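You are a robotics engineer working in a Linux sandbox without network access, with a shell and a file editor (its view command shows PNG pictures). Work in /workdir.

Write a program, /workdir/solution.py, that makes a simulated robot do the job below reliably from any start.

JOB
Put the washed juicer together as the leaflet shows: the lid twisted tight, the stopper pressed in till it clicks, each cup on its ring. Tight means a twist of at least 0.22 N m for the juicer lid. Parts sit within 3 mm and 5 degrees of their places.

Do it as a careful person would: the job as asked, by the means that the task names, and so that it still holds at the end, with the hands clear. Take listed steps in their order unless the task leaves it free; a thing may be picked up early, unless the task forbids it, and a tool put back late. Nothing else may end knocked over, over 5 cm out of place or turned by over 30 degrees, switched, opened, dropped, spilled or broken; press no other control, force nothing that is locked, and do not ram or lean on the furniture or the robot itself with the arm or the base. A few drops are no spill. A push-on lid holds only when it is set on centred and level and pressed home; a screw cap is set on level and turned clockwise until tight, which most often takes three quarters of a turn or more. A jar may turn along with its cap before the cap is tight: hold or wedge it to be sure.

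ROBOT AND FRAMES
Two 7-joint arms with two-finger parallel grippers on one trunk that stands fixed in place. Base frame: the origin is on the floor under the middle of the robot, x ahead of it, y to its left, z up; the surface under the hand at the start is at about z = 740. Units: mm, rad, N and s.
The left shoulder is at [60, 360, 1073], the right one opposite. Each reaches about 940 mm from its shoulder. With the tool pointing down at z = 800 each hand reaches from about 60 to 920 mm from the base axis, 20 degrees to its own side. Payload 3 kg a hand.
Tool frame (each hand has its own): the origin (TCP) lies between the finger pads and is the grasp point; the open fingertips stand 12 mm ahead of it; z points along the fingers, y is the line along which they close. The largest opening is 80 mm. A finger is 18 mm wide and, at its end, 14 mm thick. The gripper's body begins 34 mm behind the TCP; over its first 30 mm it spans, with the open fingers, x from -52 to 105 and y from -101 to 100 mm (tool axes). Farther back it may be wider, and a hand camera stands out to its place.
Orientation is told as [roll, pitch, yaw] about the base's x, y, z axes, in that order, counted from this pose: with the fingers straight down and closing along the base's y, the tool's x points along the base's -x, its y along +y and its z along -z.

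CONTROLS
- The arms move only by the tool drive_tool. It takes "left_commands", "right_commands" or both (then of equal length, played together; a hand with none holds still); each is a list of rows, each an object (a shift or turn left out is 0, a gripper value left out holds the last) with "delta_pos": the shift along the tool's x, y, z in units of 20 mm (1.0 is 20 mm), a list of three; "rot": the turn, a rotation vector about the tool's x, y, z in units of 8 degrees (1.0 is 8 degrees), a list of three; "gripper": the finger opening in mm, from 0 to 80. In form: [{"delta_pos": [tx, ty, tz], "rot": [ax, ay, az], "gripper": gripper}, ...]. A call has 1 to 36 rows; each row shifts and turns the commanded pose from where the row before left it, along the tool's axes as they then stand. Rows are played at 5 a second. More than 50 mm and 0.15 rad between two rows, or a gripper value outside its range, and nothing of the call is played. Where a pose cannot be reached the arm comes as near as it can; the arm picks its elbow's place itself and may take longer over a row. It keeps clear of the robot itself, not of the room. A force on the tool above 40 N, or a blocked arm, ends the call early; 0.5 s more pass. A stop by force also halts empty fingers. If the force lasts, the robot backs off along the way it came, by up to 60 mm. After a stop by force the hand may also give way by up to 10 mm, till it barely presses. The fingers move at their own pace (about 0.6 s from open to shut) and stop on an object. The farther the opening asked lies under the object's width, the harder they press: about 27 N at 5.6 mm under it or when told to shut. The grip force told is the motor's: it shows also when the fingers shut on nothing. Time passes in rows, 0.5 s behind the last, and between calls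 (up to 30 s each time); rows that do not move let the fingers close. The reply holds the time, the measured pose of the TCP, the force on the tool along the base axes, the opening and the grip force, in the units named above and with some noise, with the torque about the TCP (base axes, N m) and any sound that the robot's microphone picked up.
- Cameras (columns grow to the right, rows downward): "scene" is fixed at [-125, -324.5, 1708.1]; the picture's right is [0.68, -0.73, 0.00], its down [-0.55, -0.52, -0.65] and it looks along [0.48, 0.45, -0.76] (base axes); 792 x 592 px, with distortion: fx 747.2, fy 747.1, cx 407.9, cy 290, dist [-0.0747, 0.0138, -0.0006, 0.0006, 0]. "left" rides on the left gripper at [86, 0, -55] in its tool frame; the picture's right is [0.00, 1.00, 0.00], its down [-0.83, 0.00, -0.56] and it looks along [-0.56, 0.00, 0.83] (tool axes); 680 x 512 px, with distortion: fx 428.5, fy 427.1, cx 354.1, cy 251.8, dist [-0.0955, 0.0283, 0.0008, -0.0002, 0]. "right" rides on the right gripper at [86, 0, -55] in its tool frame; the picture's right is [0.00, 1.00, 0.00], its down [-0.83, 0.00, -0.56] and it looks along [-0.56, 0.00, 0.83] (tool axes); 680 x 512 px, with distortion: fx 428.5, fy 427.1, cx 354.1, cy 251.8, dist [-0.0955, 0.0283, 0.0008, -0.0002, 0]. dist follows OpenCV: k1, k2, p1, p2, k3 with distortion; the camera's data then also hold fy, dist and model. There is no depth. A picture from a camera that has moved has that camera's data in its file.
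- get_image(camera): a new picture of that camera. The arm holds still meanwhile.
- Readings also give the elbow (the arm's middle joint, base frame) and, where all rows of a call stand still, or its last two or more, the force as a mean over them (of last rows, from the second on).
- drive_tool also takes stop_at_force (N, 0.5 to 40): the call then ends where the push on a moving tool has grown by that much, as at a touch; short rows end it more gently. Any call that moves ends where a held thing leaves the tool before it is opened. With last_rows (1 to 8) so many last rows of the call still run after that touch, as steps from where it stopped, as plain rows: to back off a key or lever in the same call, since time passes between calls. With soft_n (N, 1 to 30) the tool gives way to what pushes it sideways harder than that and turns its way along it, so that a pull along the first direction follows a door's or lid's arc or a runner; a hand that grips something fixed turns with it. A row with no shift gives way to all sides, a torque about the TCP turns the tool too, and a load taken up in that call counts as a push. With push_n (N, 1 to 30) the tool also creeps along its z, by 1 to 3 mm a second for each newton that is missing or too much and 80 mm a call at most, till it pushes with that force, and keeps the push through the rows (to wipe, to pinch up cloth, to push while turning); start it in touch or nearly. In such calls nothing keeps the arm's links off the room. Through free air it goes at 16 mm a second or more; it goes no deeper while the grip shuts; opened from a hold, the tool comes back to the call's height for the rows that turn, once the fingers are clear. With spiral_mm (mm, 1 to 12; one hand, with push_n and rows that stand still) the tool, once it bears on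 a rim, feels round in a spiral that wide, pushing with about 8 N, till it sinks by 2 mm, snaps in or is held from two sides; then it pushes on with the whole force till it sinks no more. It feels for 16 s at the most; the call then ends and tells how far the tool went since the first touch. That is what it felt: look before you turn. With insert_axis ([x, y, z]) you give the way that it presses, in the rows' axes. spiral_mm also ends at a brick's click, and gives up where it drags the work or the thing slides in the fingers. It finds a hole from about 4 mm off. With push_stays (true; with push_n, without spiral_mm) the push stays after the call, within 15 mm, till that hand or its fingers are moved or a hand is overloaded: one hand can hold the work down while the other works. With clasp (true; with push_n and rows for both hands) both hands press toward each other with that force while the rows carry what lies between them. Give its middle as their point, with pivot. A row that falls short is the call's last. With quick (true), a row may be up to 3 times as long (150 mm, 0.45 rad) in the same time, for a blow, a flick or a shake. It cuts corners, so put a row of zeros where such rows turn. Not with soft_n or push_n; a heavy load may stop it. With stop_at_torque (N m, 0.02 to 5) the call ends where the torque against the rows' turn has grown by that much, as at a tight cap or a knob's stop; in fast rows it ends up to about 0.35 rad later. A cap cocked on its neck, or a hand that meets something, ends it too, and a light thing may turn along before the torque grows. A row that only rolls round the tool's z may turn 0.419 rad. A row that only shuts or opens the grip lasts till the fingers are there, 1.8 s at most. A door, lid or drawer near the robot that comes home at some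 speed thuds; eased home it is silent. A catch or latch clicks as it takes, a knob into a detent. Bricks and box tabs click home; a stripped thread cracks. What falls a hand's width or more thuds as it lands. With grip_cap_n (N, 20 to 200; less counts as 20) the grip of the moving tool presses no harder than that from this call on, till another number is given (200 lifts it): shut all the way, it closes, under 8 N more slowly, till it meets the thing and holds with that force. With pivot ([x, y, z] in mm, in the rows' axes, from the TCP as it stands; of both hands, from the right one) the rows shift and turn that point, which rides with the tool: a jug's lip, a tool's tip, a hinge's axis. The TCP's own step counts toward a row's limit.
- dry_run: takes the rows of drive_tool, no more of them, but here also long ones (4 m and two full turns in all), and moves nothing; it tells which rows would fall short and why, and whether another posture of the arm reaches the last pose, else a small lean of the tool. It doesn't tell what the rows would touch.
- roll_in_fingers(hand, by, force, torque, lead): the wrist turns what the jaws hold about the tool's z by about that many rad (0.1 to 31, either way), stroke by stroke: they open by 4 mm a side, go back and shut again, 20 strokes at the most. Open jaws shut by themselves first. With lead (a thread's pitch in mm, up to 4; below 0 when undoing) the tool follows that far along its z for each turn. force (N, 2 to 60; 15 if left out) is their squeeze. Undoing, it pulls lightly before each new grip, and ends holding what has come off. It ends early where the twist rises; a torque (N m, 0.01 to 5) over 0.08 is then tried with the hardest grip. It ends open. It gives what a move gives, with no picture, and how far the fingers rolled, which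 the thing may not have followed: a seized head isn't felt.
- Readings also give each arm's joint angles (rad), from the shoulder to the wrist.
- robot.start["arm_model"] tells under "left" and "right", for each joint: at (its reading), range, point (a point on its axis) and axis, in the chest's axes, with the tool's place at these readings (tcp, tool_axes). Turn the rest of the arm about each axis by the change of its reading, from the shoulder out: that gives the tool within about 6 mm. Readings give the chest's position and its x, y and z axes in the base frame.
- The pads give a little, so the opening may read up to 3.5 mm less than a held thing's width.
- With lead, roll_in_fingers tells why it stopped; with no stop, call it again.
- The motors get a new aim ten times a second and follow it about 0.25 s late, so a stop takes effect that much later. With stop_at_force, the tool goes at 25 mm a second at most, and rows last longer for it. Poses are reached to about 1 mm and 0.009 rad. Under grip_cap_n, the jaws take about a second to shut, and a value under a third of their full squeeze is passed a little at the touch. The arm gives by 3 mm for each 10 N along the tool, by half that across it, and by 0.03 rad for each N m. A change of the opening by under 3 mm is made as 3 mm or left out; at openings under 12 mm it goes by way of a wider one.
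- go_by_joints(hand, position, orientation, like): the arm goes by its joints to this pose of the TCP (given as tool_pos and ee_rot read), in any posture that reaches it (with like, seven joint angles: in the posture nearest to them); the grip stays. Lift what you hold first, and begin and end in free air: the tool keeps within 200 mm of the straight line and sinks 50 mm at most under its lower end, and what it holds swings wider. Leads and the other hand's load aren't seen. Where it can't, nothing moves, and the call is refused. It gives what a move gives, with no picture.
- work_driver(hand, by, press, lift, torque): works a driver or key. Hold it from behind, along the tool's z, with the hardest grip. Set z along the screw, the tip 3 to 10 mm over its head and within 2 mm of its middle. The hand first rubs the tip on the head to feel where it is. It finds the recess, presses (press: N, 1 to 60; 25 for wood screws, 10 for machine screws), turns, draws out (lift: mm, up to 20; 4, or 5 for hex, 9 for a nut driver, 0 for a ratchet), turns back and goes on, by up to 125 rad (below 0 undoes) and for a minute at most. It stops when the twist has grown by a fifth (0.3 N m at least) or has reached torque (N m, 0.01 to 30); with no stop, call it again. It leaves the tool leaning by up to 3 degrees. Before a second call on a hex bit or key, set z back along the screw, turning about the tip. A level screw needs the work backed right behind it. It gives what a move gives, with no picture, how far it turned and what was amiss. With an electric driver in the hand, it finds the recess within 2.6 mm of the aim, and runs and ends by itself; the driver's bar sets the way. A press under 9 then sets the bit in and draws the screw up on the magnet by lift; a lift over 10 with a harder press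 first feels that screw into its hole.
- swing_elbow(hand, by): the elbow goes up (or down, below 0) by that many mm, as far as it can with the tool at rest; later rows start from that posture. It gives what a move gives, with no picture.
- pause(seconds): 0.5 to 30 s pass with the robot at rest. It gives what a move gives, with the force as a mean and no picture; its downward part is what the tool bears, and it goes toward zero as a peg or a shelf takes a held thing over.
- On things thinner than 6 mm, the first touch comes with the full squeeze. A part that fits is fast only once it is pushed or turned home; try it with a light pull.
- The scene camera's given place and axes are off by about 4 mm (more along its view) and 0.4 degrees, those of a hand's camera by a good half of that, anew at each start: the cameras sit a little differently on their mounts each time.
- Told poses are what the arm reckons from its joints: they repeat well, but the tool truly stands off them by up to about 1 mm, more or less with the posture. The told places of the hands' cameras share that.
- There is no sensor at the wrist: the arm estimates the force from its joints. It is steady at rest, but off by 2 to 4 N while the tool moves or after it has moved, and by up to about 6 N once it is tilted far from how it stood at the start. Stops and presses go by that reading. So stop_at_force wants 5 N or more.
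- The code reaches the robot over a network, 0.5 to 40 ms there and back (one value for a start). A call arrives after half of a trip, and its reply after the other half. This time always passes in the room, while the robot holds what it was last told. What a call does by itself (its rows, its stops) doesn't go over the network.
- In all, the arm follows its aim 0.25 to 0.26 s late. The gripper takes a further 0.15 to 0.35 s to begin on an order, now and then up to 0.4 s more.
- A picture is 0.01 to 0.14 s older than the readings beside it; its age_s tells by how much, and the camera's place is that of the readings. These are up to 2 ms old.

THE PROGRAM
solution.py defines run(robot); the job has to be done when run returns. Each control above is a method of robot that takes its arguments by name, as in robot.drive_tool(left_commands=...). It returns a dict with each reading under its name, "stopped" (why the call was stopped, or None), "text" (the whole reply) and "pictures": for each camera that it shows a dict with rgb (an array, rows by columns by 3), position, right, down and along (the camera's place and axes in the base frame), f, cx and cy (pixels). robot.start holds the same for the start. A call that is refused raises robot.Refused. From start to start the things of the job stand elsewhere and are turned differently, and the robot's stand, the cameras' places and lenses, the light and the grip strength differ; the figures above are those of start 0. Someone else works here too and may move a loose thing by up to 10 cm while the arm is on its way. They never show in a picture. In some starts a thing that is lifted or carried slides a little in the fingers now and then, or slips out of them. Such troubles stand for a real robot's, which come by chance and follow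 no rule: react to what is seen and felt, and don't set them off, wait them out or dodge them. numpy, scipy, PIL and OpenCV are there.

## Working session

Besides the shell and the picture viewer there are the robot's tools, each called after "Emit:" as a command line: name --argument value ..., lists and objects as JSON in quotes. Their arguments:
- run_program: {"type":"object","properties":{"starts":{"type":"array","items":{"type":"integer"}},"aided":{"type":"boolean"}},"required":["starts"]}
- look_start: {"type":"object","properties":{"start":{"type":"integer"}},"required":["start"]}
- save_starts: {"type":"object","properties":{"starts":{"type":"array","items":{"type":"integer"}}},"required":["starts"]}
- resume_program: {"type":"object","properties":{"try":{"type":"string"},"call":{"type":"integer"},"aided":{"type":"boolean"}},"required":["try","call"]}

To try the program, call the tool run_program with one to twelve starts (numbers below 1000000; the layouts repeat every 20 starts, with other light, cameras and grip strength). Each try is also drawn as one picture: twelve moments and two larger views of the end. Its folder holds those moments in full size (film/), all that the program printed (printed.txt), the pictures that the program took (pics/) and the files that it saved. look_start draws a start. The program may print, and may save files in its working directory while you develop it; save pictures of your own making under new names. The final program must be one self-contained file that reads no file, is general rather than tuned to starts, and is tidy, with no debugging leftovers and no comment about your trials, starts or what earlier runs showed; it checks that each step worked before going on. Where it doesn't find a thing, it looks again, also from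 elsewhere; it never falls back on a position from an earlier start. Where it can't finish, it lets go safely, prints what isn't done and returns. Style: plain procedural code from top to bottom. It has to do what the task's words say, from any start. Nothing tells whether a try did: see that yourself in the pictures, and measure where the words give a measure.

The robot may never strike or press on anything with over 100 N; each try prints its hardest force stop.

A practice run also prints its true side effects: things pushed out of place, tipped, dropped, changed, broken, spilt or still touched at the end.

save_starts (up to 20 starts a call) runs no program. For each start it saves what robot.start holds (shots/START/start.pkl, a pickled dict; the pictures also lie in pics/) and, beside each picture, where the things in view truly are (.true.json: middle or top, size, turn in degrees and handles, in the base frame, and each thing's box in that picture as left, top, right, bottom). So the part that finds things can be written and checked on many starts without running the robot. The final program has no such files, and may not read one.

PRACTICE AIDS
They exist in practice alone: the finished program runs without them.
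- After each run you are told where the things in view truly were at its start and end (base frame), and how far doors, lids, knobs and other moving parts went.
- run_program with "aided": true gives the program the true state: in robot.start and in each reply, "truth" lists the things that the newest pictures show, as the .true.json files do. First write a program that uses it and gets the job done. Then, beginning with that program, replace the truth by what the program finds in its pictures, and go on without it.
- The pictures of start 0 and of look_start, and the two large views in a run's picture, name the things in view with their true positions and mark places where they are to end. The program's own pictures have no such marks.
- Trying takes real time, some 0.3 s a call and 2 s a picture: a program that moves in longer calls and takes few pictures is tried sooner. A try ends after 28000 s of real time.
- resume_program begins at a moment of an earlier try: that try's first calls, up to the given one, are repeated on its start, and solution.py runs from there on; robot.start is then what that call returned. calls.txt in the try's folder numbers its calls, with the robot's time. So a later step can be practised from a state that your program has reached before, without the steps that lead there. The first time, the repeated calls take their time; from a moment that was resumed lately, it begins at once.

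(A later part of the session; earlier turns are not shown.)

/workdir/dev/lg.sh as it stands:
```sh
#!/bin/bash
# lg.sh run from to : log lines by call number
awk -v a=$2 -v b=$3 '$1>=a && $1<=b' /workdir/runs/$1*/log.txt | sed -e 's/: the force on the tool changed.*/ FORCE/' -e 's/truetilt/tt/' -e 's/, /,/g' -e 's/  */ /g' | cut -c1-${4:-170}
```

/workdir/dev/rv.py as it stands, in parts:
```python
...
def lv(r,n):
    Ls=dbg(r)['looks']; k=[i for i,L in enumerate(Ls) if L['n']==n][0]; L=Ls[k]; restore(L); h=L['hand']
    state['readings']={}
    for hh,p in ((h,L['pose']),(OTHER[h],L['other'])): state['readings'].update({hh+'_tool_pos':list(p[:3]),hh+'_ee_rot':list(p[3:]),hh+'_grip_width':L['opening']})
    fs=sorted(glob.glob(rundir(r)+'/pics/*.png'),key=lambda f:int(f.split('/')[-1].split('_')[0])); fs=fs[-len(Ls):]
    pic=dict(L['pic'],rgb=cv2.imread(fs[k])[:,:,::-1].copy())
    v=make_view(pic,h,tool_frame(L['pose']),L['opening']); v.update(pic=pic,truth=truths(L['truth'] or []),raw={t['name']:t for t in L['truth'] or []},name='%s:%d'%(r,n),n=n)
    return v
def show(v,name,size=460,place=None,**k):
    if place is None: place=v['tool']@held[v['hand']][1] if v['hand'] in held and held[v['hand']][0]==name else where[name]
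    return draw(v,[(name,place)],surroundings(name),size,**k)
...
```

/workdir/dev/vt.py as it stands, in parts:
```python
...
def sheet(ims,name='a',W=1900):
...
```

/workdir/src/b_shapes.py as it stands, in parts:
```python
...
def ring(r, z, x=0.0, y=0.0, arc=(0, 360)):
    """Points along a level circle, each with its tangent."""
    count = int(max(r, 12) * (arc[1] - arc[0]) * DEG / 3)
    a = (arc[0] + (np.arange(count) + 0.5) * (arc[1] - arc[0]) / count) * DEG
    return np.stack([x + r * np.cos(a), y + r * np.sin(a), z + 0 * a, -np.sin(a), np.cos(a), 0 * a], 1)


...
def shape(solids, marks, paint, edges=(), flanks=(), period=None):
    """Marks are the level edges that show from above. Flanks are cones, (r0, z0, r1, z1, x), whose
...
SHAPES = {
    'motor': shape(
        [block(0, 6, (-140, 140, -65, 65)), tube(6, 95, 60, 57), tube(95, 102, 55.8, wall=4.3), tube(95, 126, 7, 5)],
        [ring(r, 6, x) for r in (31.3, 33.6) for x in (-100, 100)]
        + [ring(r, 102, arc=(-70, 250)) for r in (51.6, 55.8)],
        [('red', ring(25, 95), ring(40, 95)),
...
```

```bash
cd /workdir; dev/lg.sh 019 296 443 150 | grep -v 'travel\|line_up\|reach_for'
```

```text
 296 409.5 . l 3 [538.3,43.6,795.0] [0.1,-14.8,29.9] F [0.3,1.0,-0.4] Tz -0.34 w 19.8 39.9 j3 0.288 
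 298 415.5 . l 26 [654.4,187.0,922.8] [0.2,-15.1,-90.2] F [0.3,0.9,1.0] Tz -0.01 w 19.8 40.2 j3 0.766 
 299 415.5 fit stopper q 0.41 moved [1.1,-0.1,-0.2] yaw 0.0 tilt 0.4 ERR [1.0,0.6,-1.0] yaw 0.0 tt 1 age 0
 299 415.5 fit bowl q 0.49 moved [-0.0,-1.1,-0.7] yaw -2.2 tilt 0.0 ERR [-0.7,-1.2,-0.7] yaw -1.3 tt 0 age 0
 300 416.6 . l 1 [657.4,185.8,923.1] [-0.2,-15.5,-90.1] F [0.0,1.1,0.5] Tz -0.16 w 19.8 40.7 j3 0.766 
 301 417.3 . l 1 [657.4,186.0,923.1] [-0.2,-15.5,-90.1] F [0.0,1.1,0.4] Tz -0.14 w 19.8 40.2 j3 0.766 
 302 419.0 . l 6 [657.8,184.8,893.6] [0.1,-15.1,-89.7] F [-0.1,1.4,1.6] Tz -0.23 w 20.5 39.9 j3 0.721 
 302 419.0 lower left stopper
 303 419.0 fit stopper q 0.48 moved [0.0,0.5,0.2] yaw -0.0 tilt 0.3 ERR [0.5,0.9,-0.1] yaw 0.0 tt 1 age 0
 303 419.0 fit bowl q 0.50 moved [0.3,-0.1,-0.4] yaw 0.5 tilt 0.0 ERR [-0.5,-1.4,-0.4] yaw -0.8 tt 0 age 0
 304 420.1 . l 1 [657.2,184.2,893.6] [-0.2,-15.5,-90.1] F [0.0,1.7,1.6] Tz -0.03 w 20.7 40.6 j3 0.728 
 305 420.8 . l 1 [656.3,184.9,893.7] [0.4,-15.4,-90.3] F [0.9,1.7,1.6] Tz -0.1 w 20.7 40.2 j3 0.728 
 306 422.1 . l 4 [657.2,184.4,885.6] [0.0,-15.3,-89.8] F [-0.1,2.3,1.1] Tz -0.14 w 20.7 40.5 j3 0.714 
 307 423.8 . l 5 [656.9,185.2,878.6] [0.0,-15.5,-89.9] F [1.2,2.2,2.7] Tz -0.11 w 20.7 40.0 j3 0.707 stopped in row 5 (left hand) FORCE
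 307 423.8 let_go left
 308 424.9 . l 1 [656.8,185.1,878.6] [0.0,-15.5,-89.9] F [0.6,1.8,2.0] Tz -0.11 w 37.5 0.3 j3 0.707 
 309 427.2 . l 3 [656.6,185.0,922.5] [0.0,-15.5,-89.9] F [0.8,2.0,0.8] Tz -0.25 w 37.5 0.2 j3 0.761 
 309 427.2 check_seated left stopper
 310 427.2 fit bowl q 0.53 moved [-0.1,-0.3,-1.3] yaw 0.3 tilt 0.0 ERR [-0.5,-1.7,-1.3] yaw -0.5 tt 0 age 0
 310 427.2 fit stopper q 0.72 moved [0.3,0.3,0.6] yaw -0.0 tilt 0.1 ERR [0.4,0.8,-0.4] yaw 0.0 tt 0 age 0
 310 427.2 ===== press_stopper cpu 2
 311 428.8 . l 1 [656.6,185.1,922.7] [0.0,-15.5,-89.9] F [0.8,1.9,0.9] Tz -0.26 w 0.0 30.8 j3 0.761 
 311 428.8 touch_top left stopper
 313 429.9 . l 3 [657.7,179.6,916.1] [-0.1,-15.0,-92.0] F [-0.8,1.1,2.3] Tz -0.03 w 0.0 30.9 j3 0.752 
 314 430.7 . l 1 [656.9,181.1,902.8] [-0.1,-15.0,-91.5] F [0.0,0.4,0.6] Tz -0.19 w 0.0 31.5 j3 0.735 
 315 431.4 . l 1 [657.3,180.3,902.5] [-0.1,-15.0,-91.5] F [0.0,0.5,0.2] Tz -0.17 w 0.0 31.0 j3 0.735 
 316 433.3 . l 7 [657.3,179.8,892.4] [0.3,-15.3,-92.1] F [-0.4,1.2,2.8] Tz -0.42 w 0.0 30.9 j3 0.726 stopped in row 7 (left hand) FORCE
 317 434.6 . l 3 [657.4,179.5,892.3] [0.2,-14.7,-91.7] F [0.2,-0.2,3.8] Tz -0.14 w 0.0 30.6 j3 0.716 stopped in row 3 (left hand) FORCE
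 318 435.7 . r 1 [482.7,-360.9,1261.1] [0.1,0.2,0.2] F [1.9,1.6,1.7] Tz 0.11 w 0.0 27.4 j3 0.129 
 318 435.7 touch_top right gate
 320 441.0 . r 24 [655.0,21.3,919.0] [0.0,-15.0,89.4] F [1.0,-0.8,0.2] Tz 0.03 w 0.0 27.2 j3 0.387 
 321 441.7 . r 1 [654.0,20.7,906.1] [0.0,-14.9,89.4] F [0.4,0.3,1.7] Tz -0.06 w 0.0 27.0 j3 0.382 
 322 443.9 . r 7 [653.7,20.6,893.8] [0.0,-14.9,89.4] F [1.0,-0.2,4.1] Tz -0.06 w 0.0 27.0 j3 0.379 stopped in row 7 (right hand) FORCE
 323 444.8 . r 2 [653.7,20.6,893.8] [0.0,-14.9,89.4] F [0.9,0.0,5.4] Tz -0.06 w 0.0 27.5 j3 0.379 
 324 445.7 . l 2 [657.5,179.9,892.3] [0.3,-14.7,-91.7] F [0.4,1.1,6.0] Tz -0.09 w 0.0 31.3 j3 0.716 
 325 446.6 . l 2 [657.6,179.8,892.2] [0.3,-14.7,-91.7] F [-0.2,1.2,8.2] Tz -0.07 w 0.0 30.6 j3 0.716 
 326 447.5 . l 2 [657.7,179.8,892.1] [0.3,-14.6,-91.7] F [-1.6,1.4,12.7] Tz -0.07 w 0.0 30.9 j3 0.714 
 327 448.4 . l 2 [657.8,179.7,892.0] [0.3,-14.6,-91.7] F [-2.5,1.5,14.9] Tz -0.08 w 0.0 30.9 j3 0.714 
 328 449.3 . l 2 [657.8,179.6,891.9] [0.3,-14.6,-91.7] F [-3.3,1.5,17.0] Tz -0.08 w 0.0 31.2 j3 0.712 
 329 450.2 . l 2 [658.1,179.6,891.7] [0.4,-14.5,-91.7] F [-4.5,1.7,21.2] Tz -0.06 w 0.0 30.7 j3 0.71 
 330 451.2 . l 2 [657.6,179.9,890.6] [0.3,-14.5,-91.7] F [-6.4,2.6,21.9] Tz -0.12 w 0.0 31.3 j3 0.71 heard: snap
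 331 452.5 . l 4 [657.9,179.8,916.7] [0.3,-14.7,-91.7] F [0.1,1.4,0.2] Tz -0.04 w 0.0 31.5 j3 0.744 
 332 453.6 . r 3 [653.4,20.6,917.2] [0.0,-14.9,89.4] F [1.9,-1.6,1.2] Tz -0.01 w 0.0 27.4 j3 0.389 
 332 453.6 ===== put_on hopper cpu 2
 332 453.6 take hopper ('right',0,-1,0)
 334 459.0 . l 24 [478.8,360.0,1260.6] [0.0,-0.3,0.0] F [1.5,1.1,0.7] Tz -0.25 w 0.0 30.6 j3 0.562 
 335 461.0 . l 0 [480.2,359.5,1259.8] [0.1,-0.1,0.2] F [1.2,1.5,0.9] Tz -0.16 w 0.0 31.3 j3 0.003 
 336 462.1 . r 1 [653.9,20.5,917.2] [0.0,-14.9,89.4] F [3.0,-0.2,1.6] Tz 0.14 w 25.1 0.0 j3 0.389 
 338 467.0 . r 22 [641.2,-369.2,864.4] [0.2,0.3,-44.7] F [0.6,1.7,1.4] Tz 0.06 w 25.1 0.0 j3 -0.206 
 339 467.0 fit hopper q 0.86 moved [-1.7,-0.9,2.9] yaw 0.0 tilt 0.0 ERR [-2.2,0.2,3.4] yaw 0.0 tt 0 age 0
 340 468.9 . r 2 [639.3,-369.8,835.1] [0.3,-0.2,-45.1] F [-0.5,-0.1,0.7] Tz 0.11 w 25.1 0.1 j3 -0.195 
 341 471.2 . r 9 [638.9,-369.1,790.5] [-0.2,-0.3,-45.1] F [1.2,0.6,2.0] Tz 0.17 w 25.1 0.0 j3 -0.175 
 342 471.2 fit hopper q 0.80 moved [-0.3,0.1,1.4] yaw 0.0 tilt 0.0 ERR [-2.6,0.3,1.9] yaw 0.0 tt 0 age 0
 343 472.2 . r 1 [638.6,-369.9,790.2] [-0.3,0.2,-45.1] F [0.5,0.3,1.3] Tz 0.15 w 25.1 0.1 j3 -0.171 
 344 472.9 . r 1 [638.5,-369.7,790.1] [0.2,0.3,-45.1] F [0.7,0.6,1.4] Tz 0.16 w 25.1 0.1 j3 -0.164 
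 345 474.2 . r 2 [638.5,-369.6,790.2] [0.2,0.3,-45.1] F [0.5,0.6,1.6] Tz 0.17 w 3.2 40.2 j3 -0.164 
 346 475.3 . r 3 [638.2,-368.8,820.9] [-0.2,-0.3,-44.7] F [-0.2,0.6,0.8] Tz 0.07 w 3.2 39.8 j3 -0.19 
 348 479.9 . r 20 [644.4,55.3,1054.4] [0.1,-0.1,-16.1] F [0.9,0.2,0.2] Tz -0.06 w 3.2 39.5 j3 0.061 
 349 479.9 fit hopper q 0.72 moved [-1.1,0.2,0.9] yaw -0.0 tilt 0.8 ERR [-1.0,-1.0,0.5] yaw 0.0 tt 0 age 0
 349 479.9 fit lid q 0.61 moved [0.1,0.1,0.2] yaw 0.0 tilt 0.0 ERR [-0.3,-0.4,0.7] yaw 0.0 tt 0 age 0
 350 481.0 . r 1 [645.7,55.5,1052.7] [-0.2,0.5,-16.1] F [1.8,0.7,1.2] Tz -0.02 w 3.2 39.5 j3 0.063 
 351 481.8 . r 1 [644.8,56.2,1052.0] [-0.2,0.5,-16.1] F [1.8,0.4,1.3] Tz 0.01 w 3.2 39.9 j3 0.063 
 352 483.5 . r 6 [645.7,55.0,1024.5] [-0.1,1.0,-16.1] F [-0.5,0.3,-0.7] Tz -0.03 w 3.2 39.9 j3 0.019 
 352 483.5 lower right hopper
 353 483.5 fit hopper q 0.73 moved [-0.0,-0.1,0.0] yaw -0.0 tilt 0.3 ERR [-1.3,-1.3,1.5] yaw 0.0 tt 1 age 0
 353 483.5 fit lid q 0.68 moved [-0.2,-0.6,0.3] yaw 0.0 tilt 0.0 ERR [-0.4,-1.0,0.8] yaw 0.0 tt 0 age 0
 354 484.6 . r 1 [645.4,56.5,1025.0] [0.2,0.3,-16.1] F [-0.1,0.2,-1.1] Tz -0.04 w 3.2 40.3 j3 0.019 
 355 485.4 . r 1 [645.7,54.3,1023.4] [-0.1,1.0,-16.6] F [-0.4,-0.5,-0.5] Tz 0.05 w 3.2 40.1 j3 0.019 
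 356 486.5 . r 3 [645.0,55.7,1017.4] [0.0,0.5,-16.0] F [-0.7,-0.6,-0.5] Tz 0.06 w 3.2 39.8 j3 0.019 
 357 488.4 . r 6 [644.7,55.5,1008.2] [0.0,0.5,-16.0] F [-0.1,-0.2,1.2] Tz 0.04 w 3.5 39.9 j3 0.019 stopped in row 6 (right hand) FORCE
 357 488.4 let_go right
 358 489.5 . r 1 [644.7,55.5,1008.2] [0.0,0.5,-16.0] F [-0.3,0.0,0.8] Tz 0.05 w 16.3 0.1 j3 0.019 
 359 491.8 . r 3 [645.2,55.8,1052.6] [0.0,0.4,-16.0] F [0.7,-1.2,1.5] Tz 0.03 w 16.3 0.0 j3 0.021 
 359 491.8 check_seated right hopper
 360 491.8 fit lid q 0.54 moved [0.0,0.4,0.3] yaw 0.0 tilt 0.0 ERR [-0.4,-0.6,0.8] yaw 0.0 tt 0 age 0
 360 491.8 fit hopper q 0.85 moved [-0.5,-0.0,1.9] yaw 0.0 tilt 0.2 ERR [-1.0,-0.7,2.4] yaw 0.0 tt 0 age 0
 360 491.8 ===== put_on pusher cpu 5
 360 491.8 take pusher ('left',0,0,0)
 362 496.6 . r 19 [481.1,-360.2,1262.9] [0.0,0.2,-0.1] F [0.2,0.2,2.1] Tz 0.04 w 16.3 0.0 j3 -0.208 
 363 497.9 . l 1 [480.0,359.5,1259.9] [0.1,-0.1,0.2] F [1.0,1.6,1.3] Tz -0.1 w 50.1 0.0 j3 0.003 
 365 503.5 . l 25 [531.4,-148.1,897.8] [0.1,-0.1,0.1] F [-0.2,1.6,0.6] Tz 0.04 w 50.1 0.1 j3 0.346 
 366 503.5 fit pusher q 0.57 moved [-0.4,-0.3,-0.3] yaw 0.0 tilt 0.0 ERR [0.1,0.5,-0.3] yaw 0.0 tt 0 age 0
 367 505.4 . l 3 [531.0,-146.7,866.6] [-0.2,0.2,0.1] F [0.5,0.9,2.1] Tz -0.07 w 50.1 0.1 j3 0.333 
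 368 507.7 . l 9 [531.1,-148.0,821.8] [0.1,0.1,-0.2] F [-0.3,1.9,1.7] Tz -0.08 w 50.1 0.1 j3 0.307 
 369 507.7 fit pusher q 0.62 moved [-1.3,-0.2,-0.6] yaw 0.0 tilt 0.0 ERR [-1.2,0.3,-0.6] yaw 0.0 tt 0 age 0
 370 508.8 . l 1 [529.6,-148.0,821.2] [0.0,0.1,-0.2] F [0.4,1.5,-0.2] Tz -0.14 w 50.1 0.1 j3 0.307 
 371 509.5 . l 1 [530.4,-147.1,822.5] [-0.3,-0.4,0.3] F [-0.6,0.8,0.1] Tz -0.17 w 50.1 0.0 j3 0.304 
 372 511.3 . l 2 [530.4,-147.2,822.6] [-0.3,-0.4,0.3] F [-0.6,0.7,0.1] Tz -0.18 w 26.7 39.7 j3 0.304 
 373 512.4 . l 3 [529.3,-147.6,851.4] [0.2,0.3,0.0] F [0.5,1.1,-0.5] Tz -0.02 w 26.7 39.6 j3 0.319 
 375 516.0 . l 15 [654.5,96.1,1111.2] [0.3,-0.2,-1.0] F [0.7,0.0,1.1] Tz -0.14 w 26.7 39.9 j3 0.246 
 376 516.0 fit pusher q 0.62 moved [0.6,1.0,-0.7] yaw 0.0 tilt 0.7 ERR [-0.9,0.9,-1.1] yaw 0.0 tt 0 age 0
 376 516.0 fit lid q 0.43 moved [-0.6,1.4,-0.1] yaw 0.0 tilt 0.0 ERR [-1.0,0.8,0.4] yaw 0.0 tt 0 age 0
 377 517.2 . l 1 [655.2,96.7,1110.7] [-0.8,0.0,-1.5] F [0.9,0.3,0.6] Tz -0.18 w 26.7 39.5 j3 0.248 
 378 517.9 . l 1 [655.8,97.4,1110.4] [-0.4,-0.3,-1.0] F [0.3,-0.1,1.2] Tz -0.09 w 26.7 39.8 j3 0.246 
 379 520.4 . l 10 [656.0,97.4,1061.1] [0.0,0.1,-1.0] F [0.2,1.1,2.0] Tz -0.18 w 26.7 39.9 j3 0.241 
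 379 520.4 lower left pusher
 380 520.4 fit pusher q 0.60 moved [0.3,-0.6,-0.4] yaw -0.0 tilt 0.2 ERR [-1.3,0.9,-1.6] yaw 0.0 tt 1 age 0
 380 520.4 fit lid q 0.47 moved [-1.0,-0.5,-0.2] yaw 0.0 tilt 0.0 ERR [-2.0,0.3,0.3] yaw 0.0 tt 0 age 0
 381 521.5 . l 1 [654.4,96.5,1061.0] [-0.1,0.1,-1.0] F [0.2,2.0,1.3] Tz -0.09 w 26.7 40.0 j3 0.241 
 382 522.8 . l 4 [653.5,97.1,1053.1] [0.4,-0.2,-1.5] F [1.0,0.4,1.3] Tz -0.1 w 26.7 39.5 j3 0.239 
 383 524.7 . l 7 [654.0,96.2,1036.9] [0.0,0.1,-1.0] F [1.7,0.4,1.2] Tz -0.28 w 26.7 39.8 j3 0.286 
 384 526.6 . l 7 [654.3,97.0,1021.4] [0.0,0.1,-1.0] F [0.2,-0.2,0.3] Tz -0.1 w 26.7 40.7 j3 0.283 
 385 528.3 . l 6 [654.7,96.8,1009.7] [0.4,-0.2,-1.0] F [0.7,0.3,3.9] Tz -0.1 w 26.7 39.3 j3 0.279 
 385 528.3 let_go left
 386 529.4 . l 1 [654.3,96.5,1008.8] [0.4,-0.2,-1.0] F [0.5,0.4,1.9] Tz -0.04 w 41.6 0.0 j3 0.279 
 387 534.0 . l 7 [654.5,96.9,1110.9] [0.4,-0.2,-1.0] F [0.9,2.0,-0.6] Tz -0.26 w 41.6 0.1 j3 0.284 
 387 534.0 check_seated left pusher
 388 534.0 fit lid q 0.51 moved [0.5,0.2,0.1] yaw 0.0 tilt 0.0 ERR [-1.5,0.4,0.6] yaw 0.0 tt 0 age 0
 388 534.0 fit pusher q 0.69 moved [1.0,0.1,-1.1] yaw 0.0 tilt 0.4 ERR [-0.9,0.5,-1.6] yaw 0.0 tt 0 age 0
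 388 534.0 ===== put_on pulp cup cpu 6
 388 534.0 take pulp cup ('right',55,0,0)
 390 537.6 . l 13 [480.2,359.7,1259.7] [-0.2,-0.3,-0.2] F [1.7,1.3,0.2] Tz -0.23 w 41.6 0.0 j3 0.035 
 391 539.2 . r 1 [481.9,-359.5,1262.4] [0.0,0.3,-0.1] F [-0.1,-0.5,0.1] Tz 0.05 w 79.8 0.1 j3 -0.208 
 393 544.1 . r 22 [573.3,-338.0,846.1] [-0.4,55.3,-0.3] F [1.9,-0.6,0.2] Tz 0.04 w 79.8 0.0 j3 -0.225 
 394 544.1 fit pulp cup q 0.80 moved [1.1,-0.6,1.4] yaw 0.0 tilt 0.0 ERR [1.1,-0.1,1.4] yaw 0.0 tt 0 age 0
 395 546.0 . r 2 [549.6,-337.8,828.4] [0.3,54.9,0.2] F [0.0,-3.8,0.8] Tz -0.32 w 79.8 0.0 j3 -0.223 
 396 548.3 . r 9 [513.9,-338.1,803.1] [0.3,54.9,0.2] F [3.0,-1.0,0.3] Tz -0.1 w 79.8 0.1 j3 -0.22 
 397 548.3 fit pulp cup q 0.62 moved [-1.1,-0.4,0.7] yaw 0.0 tilt 0.0 ERR [-0.0,-0.4,0.7] yaw 0.0 tt 0 age 0
 398 549.3 . r 1 [512.2,-338.2,803.0] [-0.4,55.1,-0.3] F [3.2,-2.1,0.4] Tz -0.19 w 79.8 0.1 j3 -0.22 
 399 551.2 . r 2 [512.2,-338.2,802.9] [-0.5,55.1,-0.4] F [3.2,-2.3,0.4] Tz -0.21 w 58.4 40.1 j3 -0.22 
 400 552.3 . r 3 [511.3,-338.8,832.4] [0.3,54.8,0.2] F [2.9,-2.5,1.0] Tz -0.27 w 58.4 40.1 j3 -0.248 
 402 557.2 . r 20 [658.9,-56.4,839.3] [0.1,55.0,-87.9] F [1.3,0.0,-0.2] Tz 0.22 w 58.4 40.4 j3 -0.154 
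 403 557.2 fit pulp cup q 0.67 moved [0.0,-0.1,0.1] yaw 0.0 tilt 0.2 ERR [-0.1,-1.3,-0.5] yaw 0.0 tt 0 age 0
 403 557.2 fit motor q 0.40 moved [1.1,-1.3,-0.6] yaw 0.1 tilt 0.0 ERR [0.4,-0.4,-0.6] yaw -0.1 tt 0 age 0
 404 558.3 . r 1 [660.1,-58.5,839.2] [0.0,55.1,-88.5] F [1.2,-0.3,0.6] Tz 0.21 w 58.4 40.3 j3 -0.154 
 405 560.2 . r 6 [660.2,-58.9,812.7] [-1.1,55.0,-88.9] F [2.9,-2.1,-0.7] Tz 0.3 w 58.4 39.6 j3 -0.143 
 406 563.1 . r 12 [657.9,-3.0,812.7] [0.2,55.2,-87.9] F [1.5,-1.8,1.0] Tz 0.09 w 58.4 39.8 j3 -0.096 
 406 563.1 lower right pulp cup
 407 563.1 fit pulp cup q 0.55 moved [0.0,0.0,-0.2] yaw -0.0 tilt 0.3 ERR [-0.0,-0.9,-0.2] yaw 0.0 tt 0 age 0
 407 563.1 fit motor q 0.40 moved [-0.0,-0.6,0.3] yaw -0.0 tilt 0.0 ERR [0.3,-1.0,0.3] yaw -0.1 tt 0 age 0
 408 564.1 . r 1 [659.0,-3.4,814.1] [0.2,55.2,-87.9] F [1.5,-1.7,0.8] Tz 0.11 w 58.4 39.7 j3 -0.096 
 409 564.8 . r 1 [658.6,-4.3,813.0] [-1.1,55.1,-89.5] F [1.3,-2.1,1.3] Tz 0.08 w 58.4 39.8 j3 -0.096 
 410 566.3 . r 3 [659.1,-4.4,809.9] [-0.4,55.0,-88.3] F [1.3,-1.6,1.3] Tz 0.09 w 58.4 39.8 j3 -0.094 stopped in row 3 (right hand) FORCE
 410 566.3 let_go right
 411 567.5 . r 1 [658.2,-4.0,809.9] [-0.3,55.0,-88.3] F [1.4,-1.7,0.5] Tz 0.08 w 76.4 0.1 j3 -0.094 
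 412 571.4 . r 7 [659.9,-59.7,838.9] [-0.3,55.0,-88.3] F [0.8,-0.6,0.8] Tz 0.0 w 76.4 0.1 j3 -0.124 
 412 571.4 check_seated right pulp cup
 413 571.4 fit motor q 0.33 moved [0.3,0.8,0.1] yaw 0.0 tilt 0.0 ERR [0.6,-0.2,0.1] yaw -0.1 tt 0 age 0
 413 571.4 fit pulp cup q 0.67 moved [-0.2,-1.5,0.9] yaw -0.0 tilt 0.3 ERR [0.5,-1.6,0.2] yaw 0.0 tt 0 age 0
 413 571.4 ===== put_on juice cup cpu 8
 413 571.4 take juice cup ('left',55,0,0)
 415 578.0 . r 28 [479.0,-360.1,1259.9] [0.2,-0.1,-0.2] F [1.5,-0.8,0.9] Tz 0.1 w 76.4 0.1 j3 -0.307 
 416 579.1 . l 1 [480.3,360.2,1259.1] [-0.1,-0.2,-0.2] F [1.0,0.9,1.2] Tz -0.02 w 79.8 0.2 j3 0.033 
 418 584.2 . l 23 [593.6,458.6,845.7] [0.0,54.9,-29.7] F [-1.3,2.0,2.3] Tz 0.07 w 79.8 0.0 j3 -0.01 
 419 584.2 fit juice cup q 0.70 moved [1.0,0.4,1.5] yaw 0.0 tilt 0.0 ERR [-0.2,-0.1,1.5] yaw 0.0 tt 0 age 0
 420 586.2 . l 2 [573.3,471.8,828.9] [-0.1,54.9,-30.3] F [0.2,1.6,1.4] Tz -0.06 w 79.8 0.0 j3 -0.016 
 421 588.5 . l 9 [542.6,490.7,803.4] [-0.1,54.9,-30.4] F [0.4,0.4,1.8] Tz -0.05 w 79.8 0.0 j3 -0.03 
 422 588.5 fit juice cup q 0.65 moved [-0.9,1.0,0.7] yaw 0.0 tilt 0.0 ERR [-1.1,0.9,0.7] yaw 0.0 tt 0 age 0
 423 589.4 . l 1 [540.0,490.3,802.6] [-0.1,55.4,-29.8] F [-0.3,1.1,1.8] Tz 0.03 w 79.8 0.0 j3 -0.03 
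 424 590.1 . l 1 [540.9,491.3,802.8] [-0.1,54.9,-29.9] F [-0.6,0.6,1.5] Tz -0.09 w 79.8 0.0 j3 -0.03 
 425 592.1 . l 2 [540.9,491.3,802.9] [-0.2,54.9,-29.9] F [-0.6,0.9,1.7] Tz -0.1 w 58.0 39.9 j3 -0.03 
 426 593.2 . l 3 [541.1,491.0,833.3] [-0.1,55.4,-30.4] F [0.0,0.4,1.3] Tz -0.01 w 58.0 39.9 j3 -0.031 
 428 599.7 . l 25 [650.4,251.9,839.8] [-0.9,54.8,91.2] F [-0.3,0.8,-0.4] Tz 0.1 w 58.0 40.0 j3 -0.024 
 429 599.7 fit juice cup q 0.78 moved [-1.0,0.6,0.9] yaw 0.0 tilt 0.7 ERR [-1.1,-1.7,0.8] yaw 0.0 tt 1 age 0
 429 599.7 fit motor q 0.38 moved [-0.8,-0.9,0.6] yaw -0.0 tilt 0.0 ERR [-0.2,-1.1,0.6] yaw -0.1 tt 0 age 0
 430 600.8 . l 1 [651.1,251.3,838.8] [0.1,55.6,92.0] F [-0.8,0.7,0.6] Tz 0.07 w 58.0 40.0 j3 -0.023 
 431 601.5 . l 1 [650.4,250.1,838.5] [-0.4,55.2,91.7] F [-0.6,0.7,1.1] Tz -0.07 w 58.0 39.9 j3 -0.023 
 432 603.2 . l 6 [650.2,250.9,812.0] [0.1,55.6,91.6] F [-0.2,1.1,1.4] Tz 0.08 w 58.0 39.8 j3 -0.016 
 433 606.1 . l 12 [651.7,195.7,811.5] [0.1,55.5,92.0] F [0.2,0.1,0.6] Tz -0.02 w 58.0 39.8 j3 0.035 
 433 606.1 lower left juice cup
 434 606.1 fit juice cup q 0.67 moved [-0.3,0.2,-0.1] yaw -0.0 tilt 0.4 ERR [-1.1,-1.0,0.5] yaw 0.0 tt 1 age 0
 434 606.1 fit motor q 0.19 moved [0.0,0.3,0.8] yaw -0.1 tilt 0.0 ERR [-0.2,-0.7,0.8] yaw -0.2 tt 0 age 0
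 435 607.2 . l 1 [652.3,195.0,812.6] [-1.2,55.4,91.0] F [-0.2,0.6,0.1] Tz -0.03 w 58.0 39.9 j3 0.037 
 436 607.9 . l 1 [652.0,196.8,812.6] [-1.1,55.5,91.0] F [-0.5,0.1,-0.4] Tz 0.03 w 58.0 39.8 j3 0.037 
 437 609.0 . l 3 [652.0,195.6,810.3] [-0.8,55.4,91.3] F [0.1,1.4,0.6] Tz -0.06 w 58.0 39.5 j3 0.037 stopped in row 3 (left hand) FORCE
 438 610.1 . l 2 [652.4,195.7,810.2] [0.0,55.3,91.8] F [-0.3,2.4,1.8] Tz -0.24 w 58.0 40.1 j3 0.037 stopped in row 2 (left hand) FORCE
 438 610.1 let_go left
 439 611.2 . l 1 [652.4,195.7,810.2] [0.0,55.4,91.7] F [-0.2,2.3,1.8] Tz -0.22 w 75.9 0.1 j3 0.037 
 440 616.0 . l 7 [650.7,250.3,838.1] [0.0,55.4,91.7] F [-0.3,2.3,0.5] Tz -0.1 w 75.9 0.1 j3 -0.009 
 440 616.0 check_seated left juice cup
 441 616.0 fit motor q 0.47 moved [0.2,-0.1,0.7] yaw 0.1 tilt 0.0 ERR [0.0,-1.1,0.7] yaw -0.1 tt 0 age 0
 441 616.0 fit juice cup q 0.73 moved [0.1,0.9,2.0] yaw -0.0 tilt 0.4 ERR [-1.2,-0.5,1.3] yaw 0.0 tt 0 age 0
 441 616.0 ===== park left cpu 10
 443 622.7 . l 29 [478.8,361.5,1258.9] [0.1,-0.4,-0.2] F [1.2,2.2,0.3] Tz -0.16 w 75.9 0.1 j3 -0.045 
 443 622.7 ===== park right cpu 10
```

View /workdir/runs/019_start28/film.png

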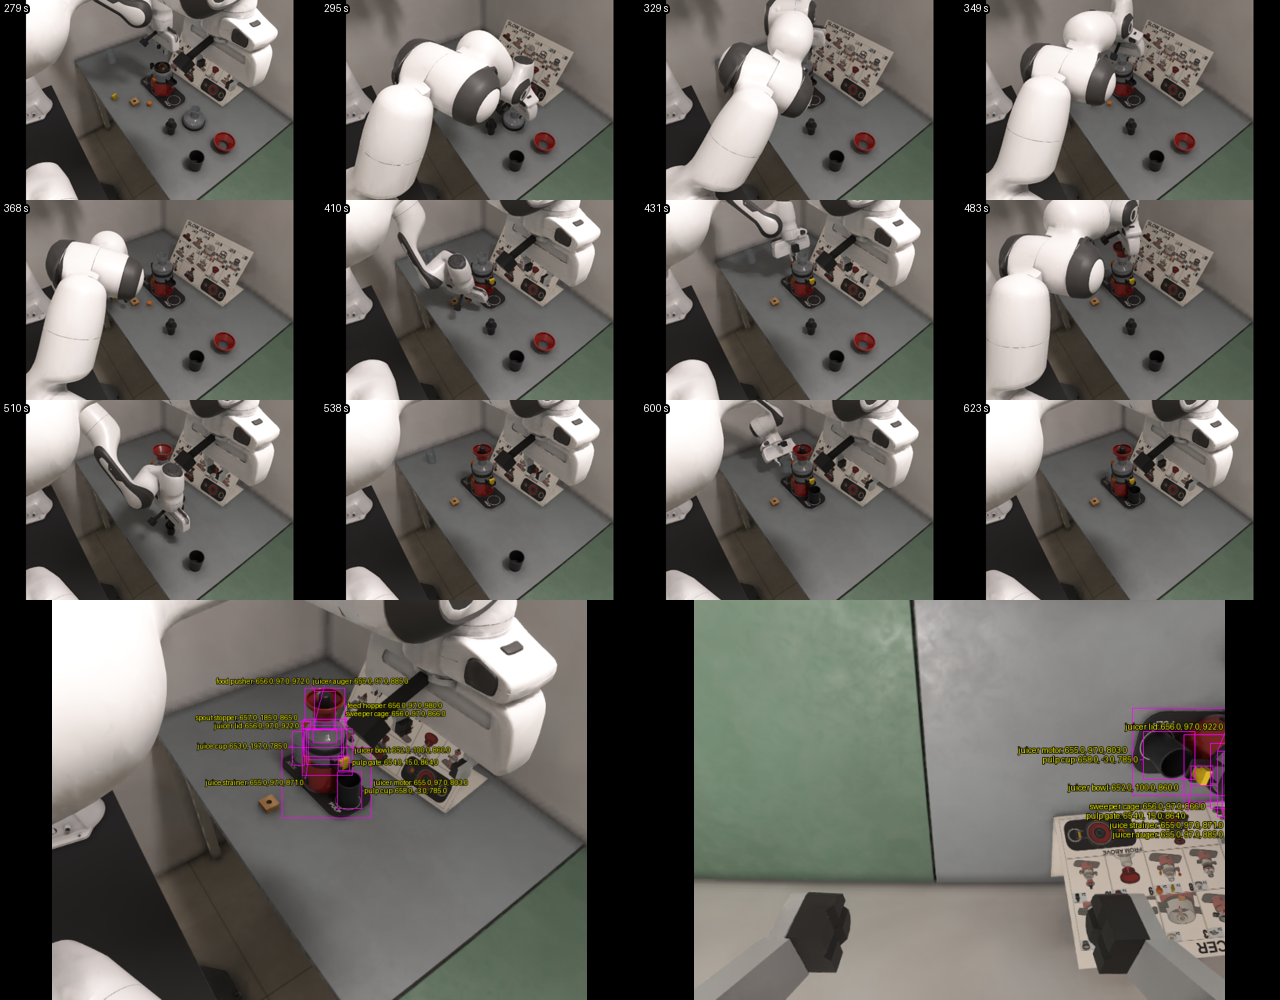

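```bash
cd /workdir/dev && export OMP_NUM_THREADS=1 OPENBLAS_NUM_THREADS=1 && cat > t10.py <<'E'
from rv import *
ims=[]
for n,name in ((339,'hopper'),(342,'hopper'),(353,'hopper'),(360,'hopper'),(369,'pusher'),(380,'pusher'),(397,'pulp cup'),(422,'juice cup')):
    v=lv('019',n)
    ims+=[show(v,name,470,v['truth'][name])]
sheet(ims)
E
python t10.py
```

```text
(no output)
```

View /workdir/pics/a.png

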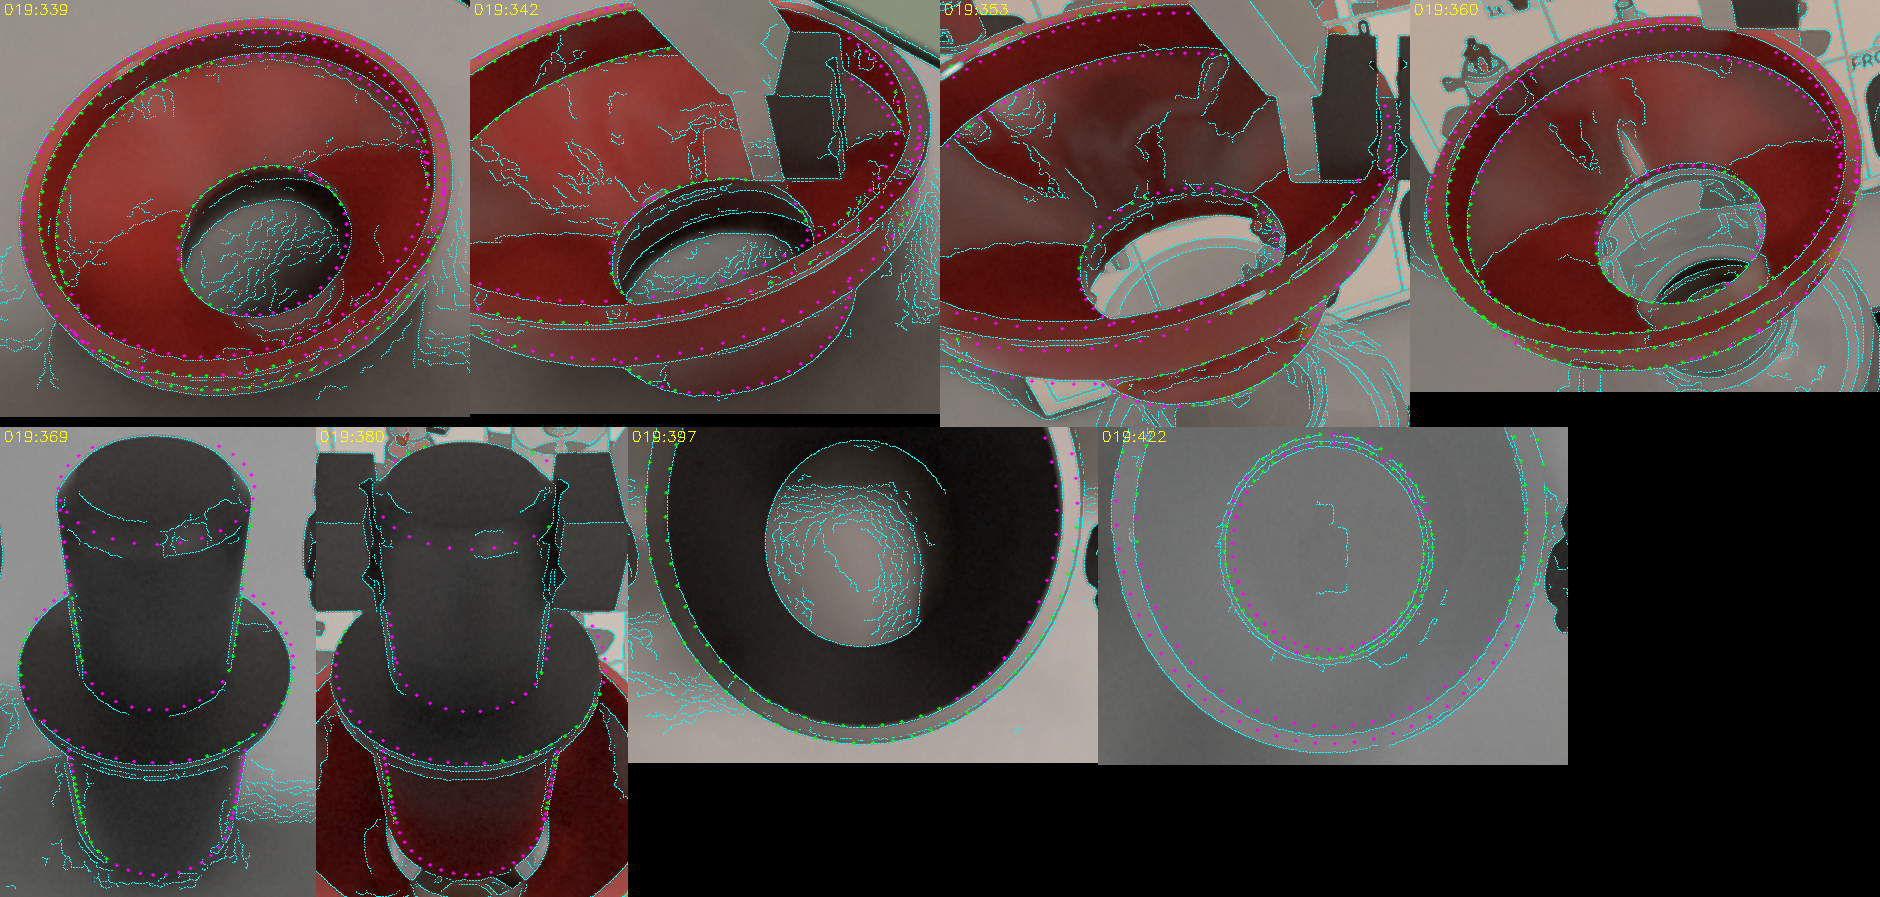

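```bash
cd /workdir/dev && export OMP_NUM_THREADS=1 OPENBLAS_NUM_THREADS=1 && python - <<'E'
s=open('tune.py').read()
s=s.replace("}\nname=","""'hopper':([44,45,40.5,45,44,36.5,40.5,36.5,20.5,16,28.3,.5,28.3,44],lambda a,b,c,d,e,f,g,h,i,j,k,l,m,n: shape(S0['hopper']['solids'],[ring(a,b),ring(c,d)],[('red', ring(42, 45), ring(33, 29))],[ring(e,f),ring(g,h),ring(i,j),ring(k,l)],[(m,0,m,16,0),(n,36.5,n,45,0)])),
'pulp cup':([29.6,76,26.9,76,26.5,0,26.5,29.5],lambda a,b,c,d,e,f,g,h: shape(S0['pulp cup']['solids'],[ring(a,b),ring(c,d)],[('dark', ring(28, 76), ring(10, 60))],[ring(e,f)],[(g,0,h,76,0)])),
'juice cup':([29.6,76,26.9,76,26.5,0,26.5,29.5,23.8,4.5],lambda a,b,c,d,e,f,g,h,i,j: shape(S0['juice cup']['solids'],[ring(a,b),ring(c,d)],[('plain', ring(28, 76))],[ring(e,f),ring(i,j)],[(g,0,h,76,0)])),
}
S0=dict(SHAPES)
name=""")
open('tune.py','w').write(s)
E
(python tune.py 016,017,019 hopper | tail -9; python tune.py 016,017,019 pusher | tail -9) > /tmp/s.txt & python tune.py 016,017,019 'pulp cup' | tail -7;  python tune.py 016,017,019 'juice cup' | tail -7; wait; cat /tmp/s.txt
```

```text
[30.11, 75.14, 27.2, 75.35, 27.04, 0.16, 27.11, 29.95]
[30.17, 75.02, 27.23, 75.22, 27.16, 0.52, 27.18, 29.99]
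[30.15, 75.2, 27.21, 75.36, 27.13, 0.4, 27.14, 30.0]
   (False, 1) 1 [ 0.15 -0.45  0.36  0.95]
   (False, 3) 2 [ 0.58  0.13 -0.09  0.83]
   (True, 1) 2 [ 0.76 -0.19 -0.26  0.8 ]
[30.15, 75.19, 27.21, 75.34, 27.13, 0.37, 27.14, 30.01]
[29.86, 76.4, 27.1, 76.2, 27.03, 0.41, 27.17, 29.75, 24.08, 3.84]
   (False, 1) 1 [-1.06  0.3   0.17  0.78]
   (False, 3) 2 [-0.85  0.54  0.21  0.83]
   (False, 4) 2 [-0.62  0.14 -0.75  0.79]
   (False, 5) 1 [0.4  0.6  0.24 0.55]
   (True, 1) 2 [-1.12  1.1   0.42  0.91]
[29.87, 76.37, 27.11, 76.17, 27.07, 0.53, 27.18, 29.75, 24.08, 3.8]
[44.8, 45.22, 41.13, 45.14, 44.73, 36.28, 41.12, 36.48, 20.88, 15.63, 29.02, 1.09, 28.3, 44.7]
[44.81, 45.2, 41.13, 45.14, 44.75, 36.32, 41.09, 36.51, 20.9, 15.65, 28.96, 1.05, 28.3, 44.71]
   (False, 2) 1 [-0.59 -0.95  0.32  0.91]
   (False, 3) 1 [ 0.53 -0.31  0.19  0.87]
   (False, 4) 2 [-0.9  -0.23 -0.09  0.91]
   (True, 2) 2 [ 0.4  -0.85  0.6   0.84]
   (True, 3) 1 [-0.94  0.4  -0.91  0.91]
   (True, 4) 1 [-0.23  0.8  -0.63  0.91]
[44.81, 45.2, 41.13, 45.14, 44.76, 36.35, 41.09, 36.52, 20.91, 15.66, 28.96, 1.06, 28.3, 44.72]
[13.9, 84.99, 24.98, 52.41, 18.99, -1.58, 13.8, 52.64, 13.93, 19.33]
[13.9, 84.97, 24.97, 52.45, 19.02, -1.6, 13.86, 52.74, 13.93, 19.41]
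   (False, 1) 1 [-1.43  0.38  0.14  0.77]
   (False, 3) 2 [-0.07 -0.18 -0.41  0.76]
   (False, 4) 3 [-0.24  0.31 -0.08  0.73]
   (False, 5) 4 [-0.1   0.51 -0.07  0.76]
   (True, 1) 2 [-0.5   0.78 -0.2   0.66]
   (True, 4) 1 [0.2  0.59 0.94 0.84]
[13.91, 84.9, 24.95, 52.47, 19.06, -1.58, 13.9, 52.8, 13.92, 19.45]
```

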